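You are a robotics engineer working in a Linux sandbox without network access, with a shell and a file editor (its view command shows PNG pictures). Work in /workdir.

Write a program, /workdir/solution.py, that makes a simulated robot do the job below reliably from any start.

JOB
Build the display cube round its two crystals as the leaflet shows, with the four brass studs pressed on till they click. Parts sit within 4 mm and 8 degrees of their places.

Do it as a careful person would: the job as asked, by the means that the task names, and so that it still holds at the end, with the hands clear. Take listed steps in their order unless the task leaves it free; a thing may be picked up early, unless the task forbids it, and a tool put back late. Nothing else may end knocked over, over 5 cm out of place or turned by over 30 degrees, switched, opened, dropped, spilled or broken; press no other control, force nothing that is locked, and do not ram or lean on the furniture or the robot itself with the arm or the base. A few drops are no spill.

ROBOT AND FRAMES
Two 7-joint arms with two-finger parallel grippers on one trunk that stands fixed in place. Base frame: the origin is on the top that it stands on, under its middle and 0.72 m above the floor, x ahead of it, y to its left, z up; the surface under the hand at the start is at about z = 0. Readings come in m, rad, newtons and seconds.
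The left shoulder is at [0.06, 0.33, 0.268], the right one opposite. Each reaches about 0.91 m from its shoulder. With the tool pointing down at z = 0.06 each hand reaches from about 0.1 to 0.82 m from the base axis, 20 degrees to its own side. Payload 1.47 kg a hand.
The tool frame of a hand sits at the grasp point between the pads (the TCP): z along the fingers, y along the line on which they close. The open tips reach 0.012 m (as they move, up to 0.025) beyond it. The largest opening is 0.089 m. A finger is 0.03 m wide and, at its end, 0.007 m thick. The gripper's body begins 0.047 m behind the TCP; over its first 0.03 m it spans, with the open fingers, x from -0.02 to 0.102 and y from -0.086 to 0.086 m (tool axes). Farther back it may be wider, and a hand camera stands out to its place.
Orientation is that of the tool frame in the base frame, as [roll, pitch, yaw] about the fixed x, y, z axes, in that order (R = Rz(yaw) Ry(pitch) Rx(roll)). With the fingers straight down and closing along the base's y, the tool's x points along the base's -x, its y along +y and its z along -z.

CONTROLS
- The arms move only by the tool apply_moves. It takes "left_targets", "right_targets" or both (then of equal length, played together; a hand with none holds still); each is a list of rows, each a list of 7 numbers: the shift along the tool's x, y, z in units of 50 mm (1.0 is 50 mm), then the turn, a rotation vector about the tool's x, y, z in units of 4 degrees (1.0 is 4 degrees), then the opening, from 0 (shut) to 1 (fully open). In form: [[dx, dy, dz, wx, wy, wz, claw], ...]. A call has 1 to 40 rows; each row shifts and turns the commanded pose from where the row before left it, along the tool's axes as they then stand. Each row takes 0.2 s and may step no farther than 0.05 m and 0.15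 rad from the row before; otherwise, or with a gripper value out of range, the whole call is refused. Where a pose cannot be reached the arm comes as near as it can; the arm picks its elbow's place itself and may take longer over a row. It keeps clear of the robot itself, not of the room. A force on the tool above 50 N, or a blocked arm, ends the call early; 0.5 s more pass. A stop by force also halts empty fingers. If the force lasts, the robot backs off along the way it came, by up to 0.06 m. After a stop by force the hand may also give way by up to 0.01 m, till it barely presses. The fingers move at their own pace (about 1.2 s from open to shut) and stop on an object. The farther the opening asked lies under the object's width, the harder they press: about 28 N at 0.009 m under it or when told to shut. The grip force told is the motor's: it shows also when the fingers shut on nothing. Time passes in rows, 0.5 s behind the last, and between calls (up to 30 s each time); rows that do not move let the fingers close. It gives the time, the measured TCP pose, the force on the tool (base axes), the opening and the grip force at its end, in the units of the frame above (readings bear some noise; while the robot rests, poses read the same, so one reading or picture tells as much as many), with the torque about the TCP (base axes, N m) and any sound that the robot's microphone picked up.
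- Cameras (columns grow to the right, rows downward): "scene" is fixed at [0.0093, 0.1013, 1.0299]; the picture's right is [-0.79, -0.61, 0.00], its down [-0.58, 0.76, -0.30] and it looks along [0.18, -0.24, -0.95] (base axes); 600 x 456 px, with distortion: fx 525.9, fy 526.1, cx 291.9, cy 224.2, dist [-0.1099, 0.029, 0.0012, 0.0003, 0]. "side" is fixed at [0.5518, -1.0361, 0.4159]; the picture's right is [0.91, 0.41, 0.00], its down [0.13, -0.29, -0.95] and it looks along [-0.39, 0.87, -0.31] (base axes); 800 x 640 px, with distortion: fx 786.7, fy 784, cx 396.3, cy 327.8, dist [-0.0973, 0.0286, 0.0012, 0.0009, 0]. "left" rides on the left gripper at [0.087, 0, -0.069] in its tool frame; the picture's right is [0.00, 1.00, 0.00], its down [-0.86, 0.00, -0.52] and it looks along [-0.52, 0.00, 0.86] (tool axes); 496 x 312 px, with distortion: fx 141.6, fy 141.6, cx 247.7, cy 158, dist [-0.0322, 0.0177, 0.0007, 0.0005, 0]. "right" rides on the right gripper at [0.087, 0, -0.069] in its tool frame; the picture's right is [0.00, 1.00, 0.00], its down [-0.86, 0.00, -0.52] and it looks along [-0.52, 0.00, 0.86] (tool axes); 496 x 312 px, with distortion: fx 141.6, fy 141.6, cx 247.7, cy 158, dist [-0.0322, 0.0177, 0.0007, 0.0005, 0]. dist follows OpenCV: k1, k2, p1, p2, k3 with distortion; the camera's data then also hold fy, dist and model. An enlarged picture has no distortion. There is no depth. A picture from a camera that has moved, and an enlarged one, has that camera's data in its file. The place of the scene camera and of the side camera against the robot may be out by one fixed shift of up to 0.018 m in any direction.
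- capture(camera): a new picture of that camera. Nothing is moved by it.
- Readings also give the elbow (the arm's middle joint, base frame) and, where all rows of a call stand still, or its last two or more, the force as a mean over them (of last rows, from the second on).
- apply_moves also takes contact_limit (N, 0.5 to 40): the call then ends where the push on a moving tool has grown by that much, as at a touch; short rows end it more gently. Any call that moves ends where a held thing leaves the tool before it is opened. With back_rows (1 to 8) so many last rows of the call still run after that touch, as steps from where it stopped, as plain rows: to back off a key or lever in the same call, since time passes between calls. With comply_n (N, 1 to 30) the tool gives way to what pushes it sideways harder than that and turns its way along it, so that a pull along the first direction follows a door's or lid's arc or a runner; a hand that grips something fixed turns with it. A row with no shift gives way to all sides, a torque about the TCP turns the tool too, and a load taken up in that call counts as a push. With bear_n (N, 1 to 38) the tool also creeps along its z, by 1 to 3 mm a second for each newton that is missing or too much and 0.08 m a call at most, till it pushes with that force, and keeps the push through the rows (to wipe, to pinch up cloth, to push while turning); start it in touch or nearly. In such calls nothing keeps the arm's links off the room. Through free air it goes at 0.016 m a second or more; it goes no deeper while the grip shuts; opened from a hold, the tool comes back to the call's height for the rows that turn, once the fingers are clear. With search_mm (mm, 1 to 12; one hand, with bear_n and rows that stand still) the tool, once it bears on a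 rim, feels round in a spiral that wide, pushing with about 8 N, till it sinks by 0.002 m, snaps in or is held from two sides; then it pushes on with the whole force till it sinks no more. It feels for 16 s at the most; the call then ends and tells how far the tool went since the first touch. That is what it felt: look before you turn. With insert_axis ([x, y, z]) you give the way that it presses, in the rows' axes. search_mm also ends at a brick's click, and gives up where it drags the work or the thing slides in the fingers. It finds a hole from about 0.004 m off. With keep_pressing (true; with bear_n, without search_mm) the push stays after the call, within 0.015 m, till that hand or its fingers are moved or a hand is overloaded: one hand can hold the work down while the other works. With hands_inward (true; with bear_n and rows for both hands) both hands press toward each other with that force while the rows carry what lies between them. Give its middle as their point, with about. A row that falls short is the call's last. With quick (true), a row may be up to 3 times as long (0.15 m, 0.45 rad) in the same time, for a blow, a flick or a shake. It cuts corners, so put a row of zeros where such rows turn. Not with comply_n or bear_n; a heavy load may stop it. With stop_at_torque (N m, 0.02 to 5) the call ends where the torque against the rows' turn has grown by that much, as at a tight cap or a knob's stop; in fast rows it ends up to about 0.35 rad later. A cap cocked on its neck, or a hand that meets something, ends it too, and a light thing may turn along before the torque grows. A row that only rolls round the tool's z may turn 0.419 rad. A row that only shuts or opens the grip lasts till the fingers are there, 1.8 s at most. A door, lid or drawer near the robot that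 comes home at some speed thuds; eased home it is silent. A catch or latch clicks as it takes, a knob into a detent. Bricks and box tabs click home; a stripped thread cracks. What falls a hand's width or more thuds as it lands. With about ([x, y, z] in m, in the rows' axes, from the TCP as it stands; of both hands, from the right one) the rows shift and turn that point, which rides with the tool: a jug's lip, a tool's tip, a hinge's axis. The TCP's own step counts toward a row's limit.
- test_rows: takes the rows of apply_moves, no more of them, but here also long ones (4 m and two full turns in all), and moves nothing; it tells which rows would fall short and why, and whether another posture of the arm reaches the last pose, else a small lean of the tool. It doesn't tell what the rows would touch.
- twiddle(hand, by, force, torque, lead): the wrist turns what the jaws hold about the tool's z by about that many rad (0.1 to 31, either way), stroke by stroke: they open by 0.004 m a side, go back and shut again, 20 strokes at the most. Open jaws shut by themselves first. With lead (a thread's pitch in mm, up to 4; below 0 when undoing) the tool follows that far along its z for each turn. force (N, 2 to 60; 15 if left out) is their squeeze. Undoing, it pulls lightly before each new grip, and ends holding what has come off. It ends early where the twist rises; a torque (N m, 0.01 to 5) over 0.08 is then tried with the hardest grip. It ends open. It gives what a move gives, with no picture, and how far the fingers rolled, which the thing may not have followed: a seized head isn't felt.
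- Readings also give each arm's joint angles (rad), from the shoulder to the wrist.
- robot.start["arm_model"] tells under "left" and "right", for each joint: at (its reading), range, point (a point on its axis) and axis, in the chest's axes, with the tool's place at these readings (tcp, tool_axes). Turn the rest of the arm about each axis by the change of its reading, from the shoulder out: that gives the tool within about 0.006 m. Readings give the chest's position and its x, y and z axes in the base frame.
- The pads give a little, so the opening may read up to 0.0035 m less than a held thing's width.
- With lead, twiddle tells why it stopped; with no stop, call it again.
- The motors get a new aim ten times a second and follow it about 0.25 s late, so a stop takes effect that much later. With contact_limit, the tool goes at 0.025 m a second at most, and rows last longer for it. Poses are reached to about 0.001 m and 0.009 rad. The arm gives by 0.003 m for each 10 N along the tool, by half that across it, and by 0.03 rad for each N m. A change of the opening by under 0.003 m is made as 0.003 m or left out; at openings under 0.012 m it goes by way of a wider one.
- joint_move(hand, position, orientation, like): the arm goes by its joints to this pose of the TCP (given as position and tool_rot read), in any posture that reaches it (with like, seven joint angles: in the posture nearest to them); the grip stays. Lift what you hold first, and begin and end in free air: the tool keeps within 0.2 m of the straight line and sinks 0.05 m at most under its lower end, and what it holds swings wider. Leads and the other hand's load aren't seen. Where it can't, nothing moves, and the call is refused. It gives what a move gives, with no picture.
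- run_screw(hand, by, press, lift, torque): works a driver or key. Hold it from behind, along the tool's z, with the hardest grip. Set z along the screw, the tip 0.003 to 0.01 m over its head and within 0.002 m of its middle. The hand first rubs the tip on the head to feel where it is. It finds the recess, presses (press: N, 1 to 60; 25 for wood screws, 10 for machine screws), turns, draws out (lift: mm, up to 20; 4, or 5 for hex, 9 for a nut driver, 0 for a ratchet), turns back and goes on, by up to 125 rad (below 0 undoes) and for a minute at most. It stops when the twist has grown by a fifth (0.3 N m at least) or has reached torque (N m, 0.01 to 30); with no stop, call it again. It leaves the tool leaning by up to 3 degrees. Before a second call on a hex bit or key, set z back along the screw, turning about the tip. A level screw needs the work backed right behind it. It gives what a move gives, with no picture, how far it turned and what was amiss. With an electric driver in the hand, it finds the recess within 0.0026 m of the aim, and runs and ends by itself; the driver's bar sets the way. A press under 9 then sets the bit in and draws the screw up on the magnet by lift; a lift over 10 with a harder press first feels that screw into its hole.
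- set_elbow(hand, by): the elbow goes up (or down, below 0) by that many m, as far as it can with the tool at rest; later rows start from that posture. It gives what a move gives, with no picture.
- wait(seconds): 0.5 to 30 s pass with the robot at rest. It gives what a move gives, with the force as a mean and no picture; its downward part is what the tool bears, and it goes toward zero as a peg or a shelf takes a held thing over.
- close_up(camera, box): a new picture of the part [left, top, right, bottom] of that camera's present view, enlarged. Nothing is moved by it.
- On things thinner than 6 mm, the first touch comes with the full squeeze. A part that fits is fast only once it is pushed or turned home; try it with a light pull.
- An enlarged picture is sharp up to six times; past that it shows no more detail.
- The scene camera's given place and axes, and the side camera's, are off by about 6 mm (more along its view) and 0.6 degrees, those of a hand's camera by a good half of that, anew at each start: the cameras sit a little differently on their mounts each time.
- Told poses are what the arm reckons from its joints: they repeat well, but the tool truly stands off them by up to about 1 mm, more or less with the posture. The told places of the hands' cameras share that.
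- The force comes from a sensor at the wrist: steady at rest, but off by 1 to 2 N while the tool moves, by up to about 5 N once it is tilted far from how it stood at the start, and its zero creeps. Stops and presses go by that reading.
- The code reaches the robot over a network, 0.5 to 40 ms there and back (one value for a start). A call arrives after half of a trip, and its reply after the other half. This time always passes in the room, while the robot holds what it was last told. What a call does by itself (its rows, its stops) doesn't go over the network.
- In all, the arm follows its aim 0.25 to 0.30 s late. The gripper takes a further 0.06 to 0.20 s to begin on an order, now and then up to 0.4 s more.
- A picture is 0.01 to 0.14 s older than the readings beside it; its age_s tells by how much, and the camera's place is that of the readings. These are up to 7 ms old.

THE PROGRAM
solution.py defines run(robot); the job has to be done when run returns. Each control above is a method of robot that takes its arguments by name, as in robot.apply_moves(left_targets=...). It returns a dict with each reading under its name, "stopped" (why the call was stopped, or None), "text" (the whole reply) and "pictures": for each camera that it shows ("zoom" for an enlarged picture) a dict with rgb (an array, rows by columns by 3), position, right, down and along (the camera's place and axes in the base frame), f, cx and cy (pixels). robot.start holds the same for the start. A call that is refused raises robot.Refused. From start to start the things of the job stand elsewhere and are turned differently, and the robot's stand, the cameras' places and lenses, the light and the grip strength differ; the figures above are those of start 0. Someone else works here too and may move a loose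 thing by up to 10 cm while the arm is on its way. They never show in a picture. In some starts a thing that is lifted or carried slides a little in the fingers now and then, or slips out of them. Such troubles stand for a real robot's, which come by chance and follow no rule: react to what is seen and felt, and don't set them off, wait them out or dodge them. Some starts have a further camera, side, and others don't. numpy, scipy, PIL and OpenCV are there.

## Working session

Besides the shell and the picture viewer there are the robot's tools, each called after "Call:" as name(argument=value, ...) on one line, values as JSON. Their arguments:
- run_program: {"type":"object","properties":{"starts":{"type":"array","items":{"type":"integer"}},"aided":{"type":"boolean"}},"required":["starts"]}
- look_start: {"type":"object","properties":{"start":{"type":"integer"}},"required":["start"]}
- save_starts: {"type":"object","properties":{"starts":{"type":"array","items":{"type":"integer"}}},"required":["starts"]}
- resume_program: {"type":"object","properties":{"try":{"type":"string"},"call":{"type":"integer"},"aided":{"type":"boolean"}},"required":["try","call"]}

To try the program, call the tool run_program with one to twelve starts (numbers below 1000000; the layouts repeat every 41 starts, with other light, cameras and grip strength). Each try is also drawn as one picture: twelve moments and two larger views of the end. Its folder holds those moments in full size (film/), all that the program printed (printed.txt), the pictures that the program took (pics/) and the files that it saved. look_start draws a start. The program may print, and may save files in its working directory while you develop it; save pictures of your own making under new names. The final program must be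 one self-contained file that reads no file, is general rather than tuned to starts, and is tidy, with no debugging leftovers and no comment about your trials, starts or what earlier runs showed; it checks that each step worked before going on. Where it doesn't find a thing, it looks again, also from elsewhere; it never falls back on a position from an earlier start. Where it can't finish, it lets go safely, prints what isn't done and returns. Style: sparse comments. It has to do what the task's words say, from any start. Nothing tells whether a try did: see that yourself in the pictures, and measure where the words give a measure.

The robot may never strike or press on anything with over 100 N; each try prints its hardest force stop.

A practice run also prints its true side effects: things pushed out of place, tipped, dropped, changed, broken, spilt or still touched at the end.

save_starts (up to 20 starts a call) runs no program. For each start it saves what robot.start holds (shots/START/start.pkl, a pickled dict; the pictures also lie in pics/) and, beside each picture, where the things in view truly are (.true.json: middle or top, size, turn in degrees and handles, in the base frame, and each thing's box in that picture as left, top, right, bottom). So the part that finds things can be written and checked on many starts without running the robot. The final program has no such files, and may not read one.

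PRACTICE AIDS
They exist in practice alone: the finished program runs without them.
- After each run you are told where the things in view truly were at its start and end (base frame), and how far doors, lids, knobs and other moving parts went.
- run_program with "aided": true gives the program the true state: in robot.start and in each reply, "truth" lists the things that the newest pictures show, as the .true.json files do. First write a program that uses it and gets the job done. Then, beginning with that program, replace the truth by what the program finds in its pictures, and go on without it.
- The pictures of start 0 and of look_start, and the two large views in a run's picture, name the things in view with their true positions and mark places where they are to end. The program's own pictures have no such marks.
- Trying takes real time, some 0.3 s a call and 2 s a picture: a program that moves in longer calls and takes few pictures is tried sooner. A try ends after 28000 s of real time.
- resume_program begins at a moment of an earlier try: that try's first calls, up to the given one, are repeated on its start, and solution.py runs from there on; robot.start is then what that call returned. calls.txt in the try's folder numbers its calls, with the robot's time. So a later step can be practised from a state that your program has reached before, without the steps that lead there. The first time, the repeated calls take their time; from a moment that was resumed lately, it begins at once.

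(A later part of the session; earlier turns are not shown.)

```bash
cd /workdir && sed -n 620,1180p final_c.py
```

```text
        self.size = vec(*self.rgb.shape[1::-1])
        self.tool, self.gap = (arm.T, arm.gap) if arm else (None, None)
        self.open = np.ones(self.rgb.shape[:2], bool)
        self.cache = {}

    @property
    def T(self):
        return self.told @ nudge(self.arm.mount) if self.arm else self.told

    def pixels(self, points, T=None):
        p = put(inv(self.T if T is None else T), points)
        z = np.maximum(p[..., 2], 1e-4)
        x, y = np.clip(p[..., 0] / z, -2.4, 2.4), np.clip(p[..., 1] / z, -2.4, 2.4)
        k1, k2, p1, p2, _ = self.dist
        r2 = x * x + y * y
        g = 1 + k1 * r2 + k2 * r2 * r2
        uv = np.stack([x * g + 2 * p1 * x * y + p2 * (r2 + 2 * x * x),
                       y * g + p1 * (r2 + 2 * y * y) + 2 * p2 * x * y], -1) * self.f + self.c
        return np.where(p[..., 2:] > 1e-3, uv, -1e4)

    def rays(self, uv):
        K = vec([self.f[0], 0, self.c[0]], [0, self.f[1], self.c[1]], [0, 0, 1])
        xy = cv2.undistortPoints(np.array(uv, float).reshape(-1, 1, 2), K, self.dist)[:, 0]
        return np.c_[xy, np.ones(len(xy))] @ self.T[:3, :3].T

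    def on_level(self, uv, z):
        d, o = self.rays(uv), self.T[:3, 3]
        return o + d * ((z - o[2]) / np.minimum(d[:, 2], -1e-3))[:, None]

    def inside(self, uv, border=2):
        u, v = np.moveaxis(np.clip(uv, 0, self.size - 1).astype(int), -1, 0)
        return ((uv > border) & (uv < self.size - 1 - border)).all(-1) & self.open[v, u]

    def box_round(self, points):
        uv = np.clip(self.pixels(points), 0, self.size - 1)
        share = min(max(((uv.max(0) - uv.min(0) + 4) / self.size).max(), 1 / 6), .98)
        half = share * self.size / 2
        middle = np.clip((uv.max(0) + uv.min(0)) / 2, half, self.size - half)
        return [float(v) for v in (*(middle - half), *(middle + half))]

    def chroma(self):
        """Log red/green and blue/green of each pixel."""
        if "chroma" not in self.cache:
            level = np.log(cv2.GaussianBlur(self.rgb.astype(np.float32), (0, 0), .7) + 14)
            self.cache["chroma"] = level[..., 0] - level[..., 1], level[..., 2] - level[..., 1]
        return self.cache["chroma"]

    def layer(self, cue):
        if cue == "any":
            return self.rgb.astype(np.float32) * .7
        if cue == "bright":
            return self.rgb.astype(np.float32).mean(2, keepdims=True)
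        red, blue = self.chroma()
        a, b = {"teal": (-90, 0), "green": (-90, -54), "purple": (45, 45), "warm": (70, -70)}[cue]
        return (a * red + b * blue)[..., None]

    def slopes(self, cue, blur):
        """Smoothed gradients, scaled so that a step edge reads about its height."""
        if (cue, blur) not in self.cache:
            layer = cv2.GaussianBlur(self.layer(cue), (0, 0), blur)
            gain = 2.5 * np.hypot(blur, 1) / 8
            self.cache[cue, blur] = [np.atleast_3d(cv2.Sobel(layer, -1, dx, 1 - dx, scale=gain)) for dx in (1, 0)]
        return self.cache[cue, blur]

    def edge_strength(self, cue, blur, uv, normal):
        """The step in the cue, across and along lines with these normals; uv is lines x samples x 2."""
        u, v = uv[..., 0].astype(np.float32), uv[..., 1].astype(np.float32)
        gx, gy = (cv2.remap(g, u, v, cv2.INTER_LINEAR).reshape(*u.shape, -1) for g in self.slopes(cue, blur))
        nx, ny = normal.astype(np.float32).T[:, :, None, None]
        across, along = gx * nx + gy * ny, gx * ny - gy * nx
        across = np.sqrt((across * across).sum(-1)) if cue == "any" else np.maximum(-across[..., 0], 0)
        return across, np.sqrt((along * along).sum(-1))


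# ---------------------------------------------------------------- shapes

def oblong(sx, sy, z, x=0.0, y=0.0):
    return vec([-sx, -sy, 0], [sx, -sy, 0], [sx, sy, 0], [-sx, sy, 0]) / 2 + [x, y, z]


def circle(r, z, x=0.0, y=0.0, n=32):
    a = np.arange(n) * 2 * np.pi / n
    return np.c_[x + r * np.cos(a), y + r * np.sin(a), np.full(n, z)]


def unit(v):
    return v / np.maximum(norm(v), 1e-12)[..., None]


class Solid:
    """A convex body through a stack of level rings."""

    def __init__(self, *rings):
        r = self.rings = np.array(rings)
        side = unit(np.cross(np.roll(r, -1, 1)[:-1] - r[:-1], r[1:] - r[:-1]))
        cap = np.tile(UP, (1, r.shape[1], 1))
        self.faces = np.concatenate([-cap, side, cap])
        self.normals = np.vstack([side.reshape(-1, 3), -UP, UP])
        self.offsets = (r.reshape(-1, 3) @ self.normals.T).max(0)

    def tipped(self, T):
        new = copy(self)
        new.rings, new.normals = put(T, self.rings), self.normals @ T[:3, :3].T
        new.offsets = self.offsets + new.normals @ T[:3, 3]
        return new

    def hides(self, points, eye):
        start, end = points @ self.normals.T - self.offsets + 2e-4, eye @ self.normals.T - self.offsets + 2e-4
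        t = start / np.where(np.abs(start - end) < 1e-12, 1e-12, start - end)
        enter, leave = np.where(start > end, t, 0).max(1), np.where(start < end, t, 1).min(1)
        return np.maximum(enter, 0) < np.minimum(leave, 1)

    def depths(self, eye, rays):
        """How far along each ray the body, a little grown, begins; 9 for a miss."""
        rate = rays @ self.normals.T
        t = (self.offsets + .0008 - eye @ self.normals.T) / np.where(np.abs(rate) < 1e-9, 1e-9, rate)
        enter, leave = np.where(rate < 0, t, 0).max(1), np.where(rate > 0, t, 9).min(1)
        return np.where(enter < leave, enter, 9)

    def edges(self, cue, creases=False, lowest=0):
        """Rows of: start, end, the two faces' normals, which way is out, shown as outline only, cue."""
        r, f, n = self.rings, self.faces, self.rings.shape[1]
        rows = [(r[i, k], r[i, (k + 1) % n], f[i, k], f[i + 1, k], f[i, k] + f[i + 1, k], not creases, cue)
                for i in range(lowest, len(r)) for k in range(n)]
        return rows + [(r[i, k], r[i + 1, k], f[i + 1, k], f[i + 1, k - 1], f[i + 1, k] + f[i + 1, k - 1],
                        n > 4 or not creases, cue) for i in range(len(r) - 1) for k in range(n)]


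def brick(sx, sy, z0, z1, x=0.0, y=0.0):
    return Solid(oblong(sx, sy, z0, x, y), oblong(sx, sy, z1, x, y))


def turned(*profile, x=0.0, y=0.0):
    return Solid(*[circle(r, z, x, y) for r, z in profile])


def loop(ring, cue, sign=1):
    """The edge of a patch that faces up and has more (or less) of the cue than what lies round it."""
    return [(a, b, UP, UP, sign * np.cross(b - a, UP), False, cue) for a, b in zip(ring, np.roll(ring, -1, 0))]


def tipped(T, edges):
    return [(put(T, a), put(T, b), *(T[:3, :3] @ v for v in ways), outline, cue) for a, b, *ways, outline, cue in edges]


class Shape:
    def __init__(self, solids, edges, spacing, clear=(), least=1):
        self.solids, self.bodies = solids, [*solids, *clear]
        rows = [(a + (b - a) * (k + .5) / n, unit(b - a), *rest) for a, b, *rest in edges
                for n in [max(int(norm(b - a) / spacing), least)] for k in range(n)]
        self.points, self.along, self.face_a, self.face_b, self.out, self.outline, self.cue = map(np.array, zip(*rows))
        self.corners = np.vstack([s.rings.reshape(-1, 3) for s in self.bodies])
        self.bulk = brick(*np.ptp(self.corners, axis=0)[:2], 0, self.corners[:, 2].max()) if solids else clear[0]

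    def shown(self, view, pose, screens=()):
        """The edge points in sight: their indices, pixels and outward normals in the picture."""
        eye = put(inv(pose), view.T[:3, 3])
        sight = eye - self.points
        a, b = (self.face_a * sight).sum(1) > 0, (self.face_b * sight).sum(1) > 0
        k = np.flatnonzero(np.where(self.outline, a ^ b, a | b))
        world = put(pose, self.points[k])
        uv = view.pixels(world)
        keep = view.inside(uv)
        for solid in self.solids:
            keep &= ~solid.hides(self.points[k], eye)
        for solid, T in [*screens, *gripper_screens(view)]:
            keep &= ~solid.hides(put(inv(T), world), put(inv(T), view.T[:3, 3]))
        along = view.pixels(world + 1e-4 * self.along[k] @ pose[:3, :3].T) - uv
        normal = unit(along[:, ::-1] * [1, -1])
        out = view.pixels(world + 1e-4 * unit(self.out[k]) @ pose[:3, :3].T) - uv
        normal *= np.where((normal * out).sum(1) < 0, -1, 1)[:, None]
        keep &= norm(along) > .25e-4 * view.f[0] / norm(sight[k])
        return k[keep], uv[keep], normal[keep]


def gripper_screens(view):
    if view.tool is None:
        return []
    if "gripper" not in view.cache:
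        tip, half = tip_of(view.gap), view.gap / 2
        solids = [brick(.072, .108, -.16, -.05)]
        for s in (-1, 1):
            solids += [brick(.031, .0075, tip - .055, tip + .001, y=s * (half + .004)),
                       brick(.034, .032, -.06, tip - .046, y=s * (half + .019)),
                       brick(.024, .019, tip - .06, tip - .007, y=s * (half + .0095))]
        view.cache["gripper"] = [(s, view.tool) for s in solids]
    return view.cache["gripper"]


def sweep(shape, views, pose, reach, step, turns=(0.0,), screens=(), axes=(0, 1)):
    """The best of a grid of shifts along two of the pose's axes and turns about the third; gives score and pose."""
    grids = [np.arange(-round(r / step), round(r / step) + 1) * step for r in np.broadcast_to(reach, 2)]
    shifts = np.stack(np.meshgrid(*grids), -1).reshape(-1, 2) @ pose[:3, list(axes)].T
    trials = [pose @ frame(R=rot(turn * np.eye(3)[3 - sum(axes)])) for turn in turns]
    scores, counts = np.zeros((2, len(trials), len(shifts)))
    for trial, score, count in zip(trials, scores, counts):
        for view in views:
            k, _, normal = shape.shown(view, trial, screens)
            stride = 1 + len(k) // 130
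            k, normal = k[::stride], normal[::stride]
            blur = float(np.clip(round(.55 * step * view.f[0] / norm(pose[:3, 3] - view.T[:3, 3])), 1, 8))
            for cue in set(shape.cue[k]):
                m = shape.cue[k] == cue
                uv = view.pixels(put(trial, shape.points[k[m]])[:, None] + shifts)
                across, along = view.edge_strength(cue, blur, uv, normal[m])
                seen = stride * view.inside(uv)
                score += (seen * across ** 2 / (across ** 2 + 6 * along ** 2 + 18 ** 2)).sum(0)
                count += seen.sum(0)
    scores /= np.maximum(counts, max(.8 * counts.max(), 12))
    turn, shift = np.unravel_index(scores.argmax(), scores.shape)
    return scores.max(), moved(trials[turn], shifts[shift] * (scores.max() > 0))


def match(shape, view, pose, window, screens=()):
    """Picture edges within window (m) of the shape's: points, pixels, normals, and how many were sought."""
    k, uv, normal = shape.shown(view, pose, screens)
    if not len(k):
        return np.zeros((0, 3)), uv, normal, 0
    span = max(window * view.f[0] / norm(put(pose, shape.points[k].mean(0)) - view.T[:3, 3]), 2.0)
    offsets = np.linspace(-span, span, 2 * int(span * 1.5) + 3)
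    found, good = np.zeros(len(k)), np.zeros(len(k), bool)
    for cue in set(shape.cue[k]):
        m = shape.cue[k] == cue
        across, along = view.edge_strength(cue, 1.0, uv[m, None] + offsets[:, None] * normal[m, None], normal[m])
        a, b, c = across[:, :-2], across[:, 1:-1], across[:, 2:]
        peak = (b >= a) & (b > c) & (b > 7) & (b > 1.6 * along[:, 1:-1])
        worth = np.where(peak, np.sqrt(b) * np.exp(-(offsets[1:-1] / span) ** 2), 0)
        row, j = np.arange(len(b)), worth.argmax(1)
        a, b, c = a[row, j], b[row, j], c[row, j]
        found[m] = offsets[j + 1] + (offsets[1] - offsets[0]) * .5 * (c - a) / np.maximum(2 * b - a - c, 1e-6)
        good[m] = worth.max(1) > 0
    return shape.points[k][good], (uv + found[:, None] * normal)[good], normal[good], len(k)


def misfit(view, pose, matches, T=None):
    points, uv, normal, _ = matches
    return ((view.pixels(put(pose, points), T) - uv) * normal).sum(1)


def fit(shape, views, pose, give, windows=(.002, .0012, .0007), screens=()):
    """Aligns the shape's edges with the pictures; give is the spread of the pose's six errors, in its own axes.

    Gives the pose and the share of the edge points that found an edge."""
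    give, x = vec(*give), np.zeros(6)
    for window in windows:
        found = [(v, match(shape, v, pose @ nudge(x * give), window, screens), v.T) for v in views]
        found = [f for f in found if len(f[1][0]) >= 4]
        if not found:
            return pose, 0.0

        def errors(x):
            return np.concatenate([misfit(v, pose @ nudge(x * give), m, T) for v, m, T in found])

        scale = np.concatenate([np.full(len(m[0]), max(.3 * window * v.f[0] / norm(pose[:3, 3] - T[:3, 3]), .7))
                                for v, m, T in found])
        e = errors(x)
        J = np.stack([(errors(x + 1e-3 * d) - e) / 1e-3 for d in np.eye(6)], 1)
        dx = np.zeros(6)
        for _ in range(8):
            w = min(.5, 40 / len(e)) / (1 + ((e + J @ dx) / scale) ** 2) ** 2
            dx = -np.linalg.solve(J.T @ (w[:, None] * J) + np.eye(6), J.T @ (w * e) + x)
        x = x + dx
    hits = (np.abs(e + J @ dx) < 2 * scale).sum()
    return pose @ nudge(x * give), hits / max(sum(m[3] for _, m, _ in found), 20)


# ---------------------------------------------------------------- the kit

FLOOR, RIM = .018, .04  # heights of the plinth's top and of its channels
RING_X, RING_Y = .031, -.008
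SIDE_X, BACK_Y, TAB_Y = .0782, .0555, .032
GLASS, PANE_HEIGHT, MIRROR_HEIGHT = .005, .1, .112
CLIP_BODY, CLIP_TOP = .016, .03
RACK_FLOOR = .01
SLOTS = [flat(0, .1, np.pi / 2, RACK_FLOOR), flat(-.04, -.05, 0, RACK_FLOOR), flat(.04, -.05, 0, RACK_FLOOR)]
STEEP = (0, .2, -.2, .35, -.35, .5, -.5, .65, -.65, .8, .95, 1.1)  # all the tilts of a hand that are tried
LEAFLET = frame((0, -.0955, 0), rot([1.08, 0, 0]))  # its face: x across, y up the page


def plinth_shape():
    slab = brick(.199, .135, 0, FLOOR)
    channels = [brick(.012, .0976, FLOOR, RIM, x=x) for x in (-SIDE_X, SIDE_X)]
    channels.append(brick(.1366, .012, FLOOR, RIM, y=BACK_Y))
    edges = slab.edges("any", lowest=1)[:4] + [e for c in channels for e in loop(c.rings[1], "bright")]
    for x in (-RING_X, RING_X):
        edges += loop(circle(.0172, .0251, x, RING_Y), "bright") + loop(circle(.0135, .0251, x, RING_Y), "bright", -1)
    return Shape(channels + [slab], edges, .0031)


def crystal_shape(cue, *profile):
    body = turned(*profile)
    return Shape([body, turned((.0125, 0), (.0125, .009))], body.edges(cue, lowest=1), .002)


def stud_shape():
    body = turned((.00615, 0), (.008, .0021), (.008, .011), (.0055, .0157))
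    return Shape([body], body.edges("warm") + loop(body.rings[-1], "any"), .0012)


def clip_shape():
    body = brick(.0132, .02, 0, CLIP_BODY)
    pin = turned((.0025, CLIP_BODY), (.0025, .026), (.0008, CLIP_TOP))
    return Shape([body, pin], body.edges("any", lowest=1) + loop(body.rings[1], "any") + pin.edges("any", lowest=3)
                 + loop(circle(.0008, CLIP_TOP, n=8), "any"), .001)


def pane_shape(length, height, tabs_at=(), whole=False):
    tabs = [Solid(oblong(GLASS, .012, height, y=y), oblong(GLASS, .012, .1076, y=y), oblong(.003, .01, .1088, y=y))
            for y in tabs_at]
    pane = brick(GLASS, length, 0 if whole else .024, height)
    edges = [e for tab in tabs for e in tab.edges("teal", lowest=1)]
    if whole:
        return Shape(tabs, edges + pane.edges("teal"), .003, [pane])
    edges += loop(pane.rings[1], "teal")
    return Shape(tabs, edges + pane.edges("teal", lowest=2), .002, [pane]) if tabs else Shape([pane], edges, .0025)


def foot_shape(kind):
    pane = brick(GLASS, kind.body[0][1], 0, MIRROR_HEIGHT if kind is MIRROR else PANE_HEIGHT)
    return Shape([pane], pane.edges("teal"), .004, least=12)


def top_shape():
    pane, knob = brick(.188, .104, 0, GLASS), turned((.008, GLASS), (.01, .01), (.01, .025), (.008, .027))
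    edges = pane.edges("teal") + loop(knob.rings[-1], "any")
    edges += [e for x in (-.078, .078) for y in (-TAB_Y, TAB_Y) for e in loop(circle(.0061, GLASS, x, y), "bright", -1)]
    return Shape([knob], edges, .004, [pane])


def rack_shape():
    board = brick(.19, .26, 0, RACK_FLOOR)
    rims = [put(T, oblong(GLASS, *size)) for T, size in zip(SLOTS, ((.13, MIRROR_HEIGHT), *[(.09, PANE_HEIGHT)] * 2))]
    return Shape([board], board.edges("warm") + [e for rim in rims for e in loop(rim, "teal")], .006)


def leaflet_shape():
    page, normal = put(LEAFLET, oblong(.421, .299, 0, y=.1495)), LEAFLET[:3, 2]
    edges = [(a, b, normal, normal, np.cross(b - a, normal), False, "any") for a, b in zip(page, np.roll(page, -1, 0))]
    return Shape([], edges, .012, [Solid(oblong(.42, .193, 0), oblong(.42, .01, .265, y=.05))])


class Kind:
    """body: boxes as size x, size y, from z, to z, rounding; depth: how far the part sinks into its place."""

    def __init__(self, name, shape, body, count=1, depth=0.0, grips=(), spare_grips=()):
        self.name, self.shape, self.body, self.count = name, shape, body, count
        self.depth, self.grips, self.spare_grips = depth, grips, spare_grips
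        self.height = max(b[3] for b in body)
        self.radius = max(np.hypot(b[0] / 2 - b[4], b[1] / 2 - b[4]) + b[4] for b in body)
        self.round = body[0][4] > 0
        self.upright_pane = self.height > .1 > self.radius
        self.lift = max(self.height + (.035 if self.upright_pane else .015), .06)
        self.tilts, self.all_tilts = (0, .25, -.25, .5) if self.upright_pane else (0, .2, -.2), STEEP
        self.base, self.forms, self.lean = self, [self], 0.0

    def may_lie(self, cue, middle, rests, marks=()):
        """Adds the ways in which it rests after a fall (lean and roll, in degrees), as kinds with the foot toward x."""
        body, *others = self.shape.solids
        edges = [*body.edges(cue, not self.round), *(e for solid in others for e in solid.edges("any")), *marks]
        for lean, roll in np.radians(rests):
            R = rot([0, -lean, 0]) @ rz(roll)
            T = frame((middle * np.sin(lean), 0, -(self.shape.corners @ R[2]).min()), R)
            shape = Shape([solid.tipped(T) for solid in self.shape.solids], tipped(T, edges), .0012)
            (x, y, z), inverted = np.abs(shape.corners).max(0), lean > 3
            grip = Grip(None if inverted else ALONG, 2 * y, .0015, put(T, middle * UP)[2], middle < .01)
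            form = Kind(self.name, shape, [(2 * x, 2 * y, 0, z, y * inverted)], grips=[grip])
            form.base, form.lean, form.lift = self, lean, self.lift
            if middle > .01:  # a crystal can be fetched from beside a ring or a channel, with the fingers above that
                low = grip._replace(tips=.009, give=.014)
                rough = [low, low._replace(tips=grip.hold + .003, roll=.35)]
                rough += [low._replace(yaw=ACROSS, width=2 * x)] * int(abs(lean - np.pi / 2) < .2)
                rough += [low._replace(tips=.0235)] * int(grip.hold > .016)
                form.spare_grips = [g._replace(corner=corner) for corner in (False, True) for g in rough]
            self.forms.append(form)

    def balls(self):
        grids = [np.meshgrid(*[np.linspace(a, b, int((b - a) / .02) + 2)
                               for a, b in ((-x / 2 + r / 2, x / 2 - r / 2), (-y / 2 + r / 2, y / 2 - r / 2),
                                            (z0 + .004, z1))], [.0085]) for x, y, z0, z1, r in self.body]
        return np.vstack([np.stack(g, -1).reshape(-1, 4) for g in grids])


# The hand's yaw on the part (None for any), the part's width there, heights of the finger tips and the grip's middle,
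# whether that is always at the fingers' far corner, how far a tilted hand stays short of the part's middle,
# where it is along a pane taken by its tabs, how much under the width the opening may read, and the hand's roll.
Grip = namedtuple("Grip", "yaw width tips hold corner short tab give roll", defaults=[False, 0.0, None, .004, 0.0])
ACROSS, ALONG = np.pi / 2, 0.0

PLINTH = Kind("plinth", plinth_shape(), [(.2, .136, 0, FLOOR, 0)])
CUBE = Kind("cube", PLINTH.shape, [(.188, .124, 0, .16, 0)])
RACK = Kind("rack", rack_shape(), [(.19, .26, 0, RACK_FLOOR, 0)])
SHEET = Kind("leaflet", leaflet_shape(), [(.42, .193, 0, .265, 0)])
TALL = Kind("tall crystal", crystal_shape("purple", (.01285, .009), (.0144, .0306), (.0122, .0514), (.001, .0697)),
            [(.029, .029, 0, .07, .0145)], 1, .007, [Grip(None, .0285, .016, .033)])
SQUAT = Kind("squat crystal", crystal_shape("warm", (.012, .0093), (.0188, .0212), (.0187, .0315), (.009, .0426)),
             [(.038, .038, 0, .043, .019)], 1, .007, [Grip(None, .0375, .013, .028)])
MIRROR = Kind("mirror", pane_shape(.13, MIRROR_HEIGHT), [(GLASS, .13, 0, MIRROR_HEIGHT, 0)], 1, .02,
              [Grip(ACROSS, GLASS, .076, .096)])
SIDE = Kind("side pane", pane_shape(.09, PANE_HEIGHT, (-TAB_Y, TAB_Y)), [(GLASS, .09, 0, .109, 0)], 2, .022,
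            [Grip(ACROSS, GLASS, .066, .086)])
CLIP = Kind("clip", clip_shape(), [(.0132, .02, 0, CLIP_BODY, 0), (.005, .005, 0, CLIP_TOP, .0025)], 4, .009,
            [Grip(ACROSS, .0132, .003, .01), Grip(ALONG, .02, .003, .01)],
            [Grip(None, .005, .018, .024), *[Grip(ACROSS, .0132, .003, .01, short=d) for d in (.008, .011)]])
TOP = Kind("top pane", top_shape(), [(.188, .104, 0, GLASS, 0), (.02, .02, 0, .027, .01)], 1, .014,
           [Grip(ACROSS, .022, .008, .018)], [Grip(None, .022, .008, .018)])
STUD = Kind("stud", stud_shape(), [(.016, .016, 0, .016, .008)], 4, .009, [Grip(None, .016, .0025, .009)])
LYING = copy(SIDE)  # a side pane that has fallen: only its tabs fit between the fingers
LYING.shape = pane_shape(.09, PANE_HEIGHT, (-TAB_Y, TAB_Y), whole=True)
LYING.grips = [Grip(ALONG, 2 * (TAB_Y - abs(y)) + .012, -RIM, .104, tab=y) for y in (0, -TAB_Y, TAB_Y)]
LYING.tilts = LYING.all_tilts = (-.75, -.6, -.9, -.45, -1.05, -1.2, 1.2, -1.4, 1.4, -1.57, 1.57)
TALL.may_lie("purple", .033, [(55, 0), (70, 0), (86, 0), (96, 0), (112, 0)])
SQUAT.may_lie("warm", .026, [(73, 0), (90, 0), (131, 0), (180, 0)])
CLIP.may_lie("any", .008, [(90, 0), (90, 90)])
STUD.may_lie("warm", .0065, [(49, 0), (90, 0), (118, 0), (180, 0)],
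             loop(circle(.0055, .0157), "any")
             + tipped(frame(R=rot([np.pi, 0, 0])), loop(circle(.0033, 0), "bright", -1)))


class Part:
    def __init__(self, kind, pose):
        self.kind, self.pose = kind, pose
        self.placed = False

    @property
    def at(self):
        return self.pose[:3, 3]

    def corners(self):
        return put(self.pose, self.kind.shape.corners)

    def blocks(self):
        T = self.pose
        if self.kind is SHEET:
            return [block(T @ LEAFLET, (0, .14, -.076), (.43, .33, .16))]
        blocks = [block(T, (0, 0, (z0 + z1) / 2), (x, y, z1 - z0), r) for x, y, z0, z1, r in self.kind.body]
        if self.kind is PLINTH:
            blocks += [block(T, (x, 0, RIM / 2), (.012, .097, RIM)) for x in (-SIDE_X, SIDE_X)]
            blocks += [block(T, (0, BACK_Y, RIM / 2), (.136, .012, RIM))]
            blocks += [drum(T @ flat(x, RING_Y), 0, .025, .0172) for x in (-RING_X, RING_X)]
        if self.kind is RACK:
            blocks += [block(T @ slot, (0, 0, 0), (.019, y, .036)) for slot, y in zip(SLOTS, (.146, .106, .106))]
        return blocks


def grasp(grip, yaw, tilt):
    """The tool's pose in the part's frame; a tilted hand takes a low part nearer to the fingers' lower corner."""
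    R = down(yaw, tilt) @ rot([grip.roll, 0, 0])
    if grip.tab is not None:
        side, rise = (.015, .0005 + .004 * np.tan(abs(tilt))) if abs(tilt) < 1.1 else (-.015, .002)
        corner = .0015 * unit(R[:, 2] * [1, 1, 0]) + (PANE_HEIGHT + rise) * UP
        return frame(corner - R @ vec(side * np.sign(tilt), grip.tab, tip_of(grip.width)), R)
    aside = .009 * (1 if grip.corner else np.clip(tilt / .5, -1, 1) * (grip.hold - grip.tips < .014))
    back = (grip.hold - grip.tips - (.015 - abs(aside)) * np.sin(abs(tilt))) / np.cos(tilt)
    middle = grip.hold * UP - grip.short * unit(R[:, 2] * [1, 1, 0]) * (tilt != 0)
    return frame(middle - R @ vec(-aside, 0, tip_of(grip.width) - back), R)


# ---------------------------------------------------------------- the work place

# tool: the tool in the part's frame; away: the straight way out from there; posture: the arm at that way's far end.
Way = namedtuple("Way", "cost arm grip yaw tilt tool away opening posture")
ROOMY, TIGHT, AWKWARD = range(3)  # how little room a plan makes do with
DRAG_GAP = .045


class Bench:
    """The robot, the things round it, and the ways to reach them."""

    def __init__(self, robot):
        self.robot = robot
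        self.arms = left, right = [Arm(robot, name) for name in HANDS]
        left.other, right.other = right, left
        shoulders = [arm.kin.shoulder for arm in self.arms]
        left.stand = right.stand = self.stand = stand_blocks(shoulders)
        left.guard = right.guard = guard_balls(shoulders)
        self.parts, self.lost, self.builders = [], [], []
        self.rng = np.random.default_rng(0)

    def every(self, kind):
        return [p for p in self.parts if p.kind.base is kind]

    def the(self, kind):
        return next(iter(self.every(kind)), None)

    def holder(self, part):
        return next((arm for arm in self.arms if arm.load and arm.load.part is part), None)

    def shift(self, part, pose):
        """Notes a part's new pose; what is built on the plinth goes along with that."""
        change, part.pose = pose @ inv(part.pose), pose
        for p in self.parts if part.kind is PLINTH else ():
            p.pose = change @ p.pose if p.placed else p.pose

    def blinds(self, view, posture=None):
        """The robot as balls that may hide things from this camera."""
        balls = [[.006 - .224 * z, 0, .1 + z, .034] for z in np.arange(0, .7, .03)]
        balls += [[-.14, 0, .8, .09], [0, 0, .02, .056], [0, 0, .07, .05]]
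        balls += [[x, 0, .1, .036] for x in (-.07, -.035, .03, .055)]
        for arm in self.arms:
            x, y, _ = arm.kin.shoulder
            balls += [[x, y, z, .051] for z in np.arange(.02, .17, .02)] + [[x - .065, y, .025, .04]]
            balls += [[*at, .014] for at in circle(.051, 0, x, y, n=16)]
            balls += list((arm.body(posture)[:len(LINK)] if arm is view.arm else arm.body()) + [0, 0, 0, .008])
            if arm.load:
                load, T = arm.load.part.kind.balls(), view.tool if arm is view.arm else arm.T
                balls += list(np.c_[put(T @ arm.load.pose, load[:, :3]), load[:, 3] + .005])
        balls = np.array(balls)
        return balls[norm(balls[:, :3] - view.T[:3, 3]) > balls[:, 3] + .01]

    def walls(self):
        """Bounds the work place, which lies before the leaflet: what is behind and beside it is kept clear of."""
        blocks = [block(frame(), (-1.35, 0, 0), (2, 6, 4))]
        if self.the(SHEET) is None:
            return blocks + [block(frame(), (1.6, 0, 0), (2, 6, 4)), block(frame(), (0, 1.47, 0), (6, 2, 4))]
        T = self.the(SHEET).pose
        left = min(-.6, put(inv(T), self.arms[0].kin.shoulder)[0] - .14)
        return blocks + [block(T, (0, 1.1, 0), (6, 2, 4)), block(T, (left - 1, 0, 0), (2, 6, 4)),
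                         block(T, (1.66, 0, 0), (2, 3, .32)), block(T, (1.55, 0, 0), (2, .26, .62))]

    def obstacles(self, without=None, above=0.0):
        blocks = [b for p in self.parts if p is not without and not self.holder(p) for b in p.blocks()] + self.walls()
        return [b for b in blocks if inv(b[0])[2, 3] + np.abs(b[0][:3, 2]) @ b[1] > above]

    def resting(self, arm):
        """A folded posture, turned as far out of the other arm's way as the room allows."""
        q = np.tile(vec(0, -.5, 0, 1.9, 0, 1.74, 0), (9, 1))
        q[:, 0] = np.linspace(-1.2, .4, 9)
        space = Space(arm, self.obstacles(), MAX_GAP, alone=True)
        return q[np.argmax(np.minimum(space.room(q), .012))]

    def way(self, arm, part, pose, grip, yaws, tilt, level=ROOMY):
        """The best way for this hand to come in on the part standing at pose, or None."""
        if norm(pose[:2, 3] - arm.kin.shoulder[:2]) > .9:
            return None
        things, other = self.obstacles(part, pose[2, 3] + grip.tips - .001), self.resting(arm.other)
        tools = np.array([grasp(grip, yaw, tilt) for yaw in yaws])
        allowed = arm.allows(pose @ tools)
        for slack in ([.016], [.009], [.007] + [.046] * (part.kind is STUD))[level]:
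            opening = grip.width + slack
            space = Space(arm, things, opening, margin=.004 if level == ROOMY else .0015, other=other)
            if slack > .02:  # fingers that come in wide may shut a little way into a guarded zone
                for gap in (grip.width, grip.width + slack / 2):
                    shut = Space(arm, things, gap, margin=0)
                    shut.guard = arm.guard - [0, 0, 0, .006]
                    allowed &= shut.hand_room(pose @ tools) > 0
            free = np.flatnonzero((space.hand_room(pose @ tools) > 0) & allowed)
            for i, q, cost in space.postures(pose @ tools[free], arm.q)[:10]:
                goal = pose @ tools[free[i]]
                slanted = [-goal[:3, 2]] if abs(tilt) > .25 and pose[2, 3] < .005 else []
                for direction in [UP] + slanted:
                    away = part.kind.lift * direction
                    outside = space.slide(q, moved(goal, away))
                    if outside is not None and all(np.abs(outside - bad).max() > .3 for bad in arm.shunned):
                        return Way(cost, arm, grip, yaws[free[i]], tilt, tools[free[i]], away, opening, outside)
        return None

    @staticmethod
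    def yaws(yaw, level=ROOMY):
        return np.linspace(0, 2 * np.pi, (12, 36, 72)[level], False) if yaw is None else [yaw, yaw + np.pi]

    def carry_plan(self, part, target, arms, level, relay=False):
```

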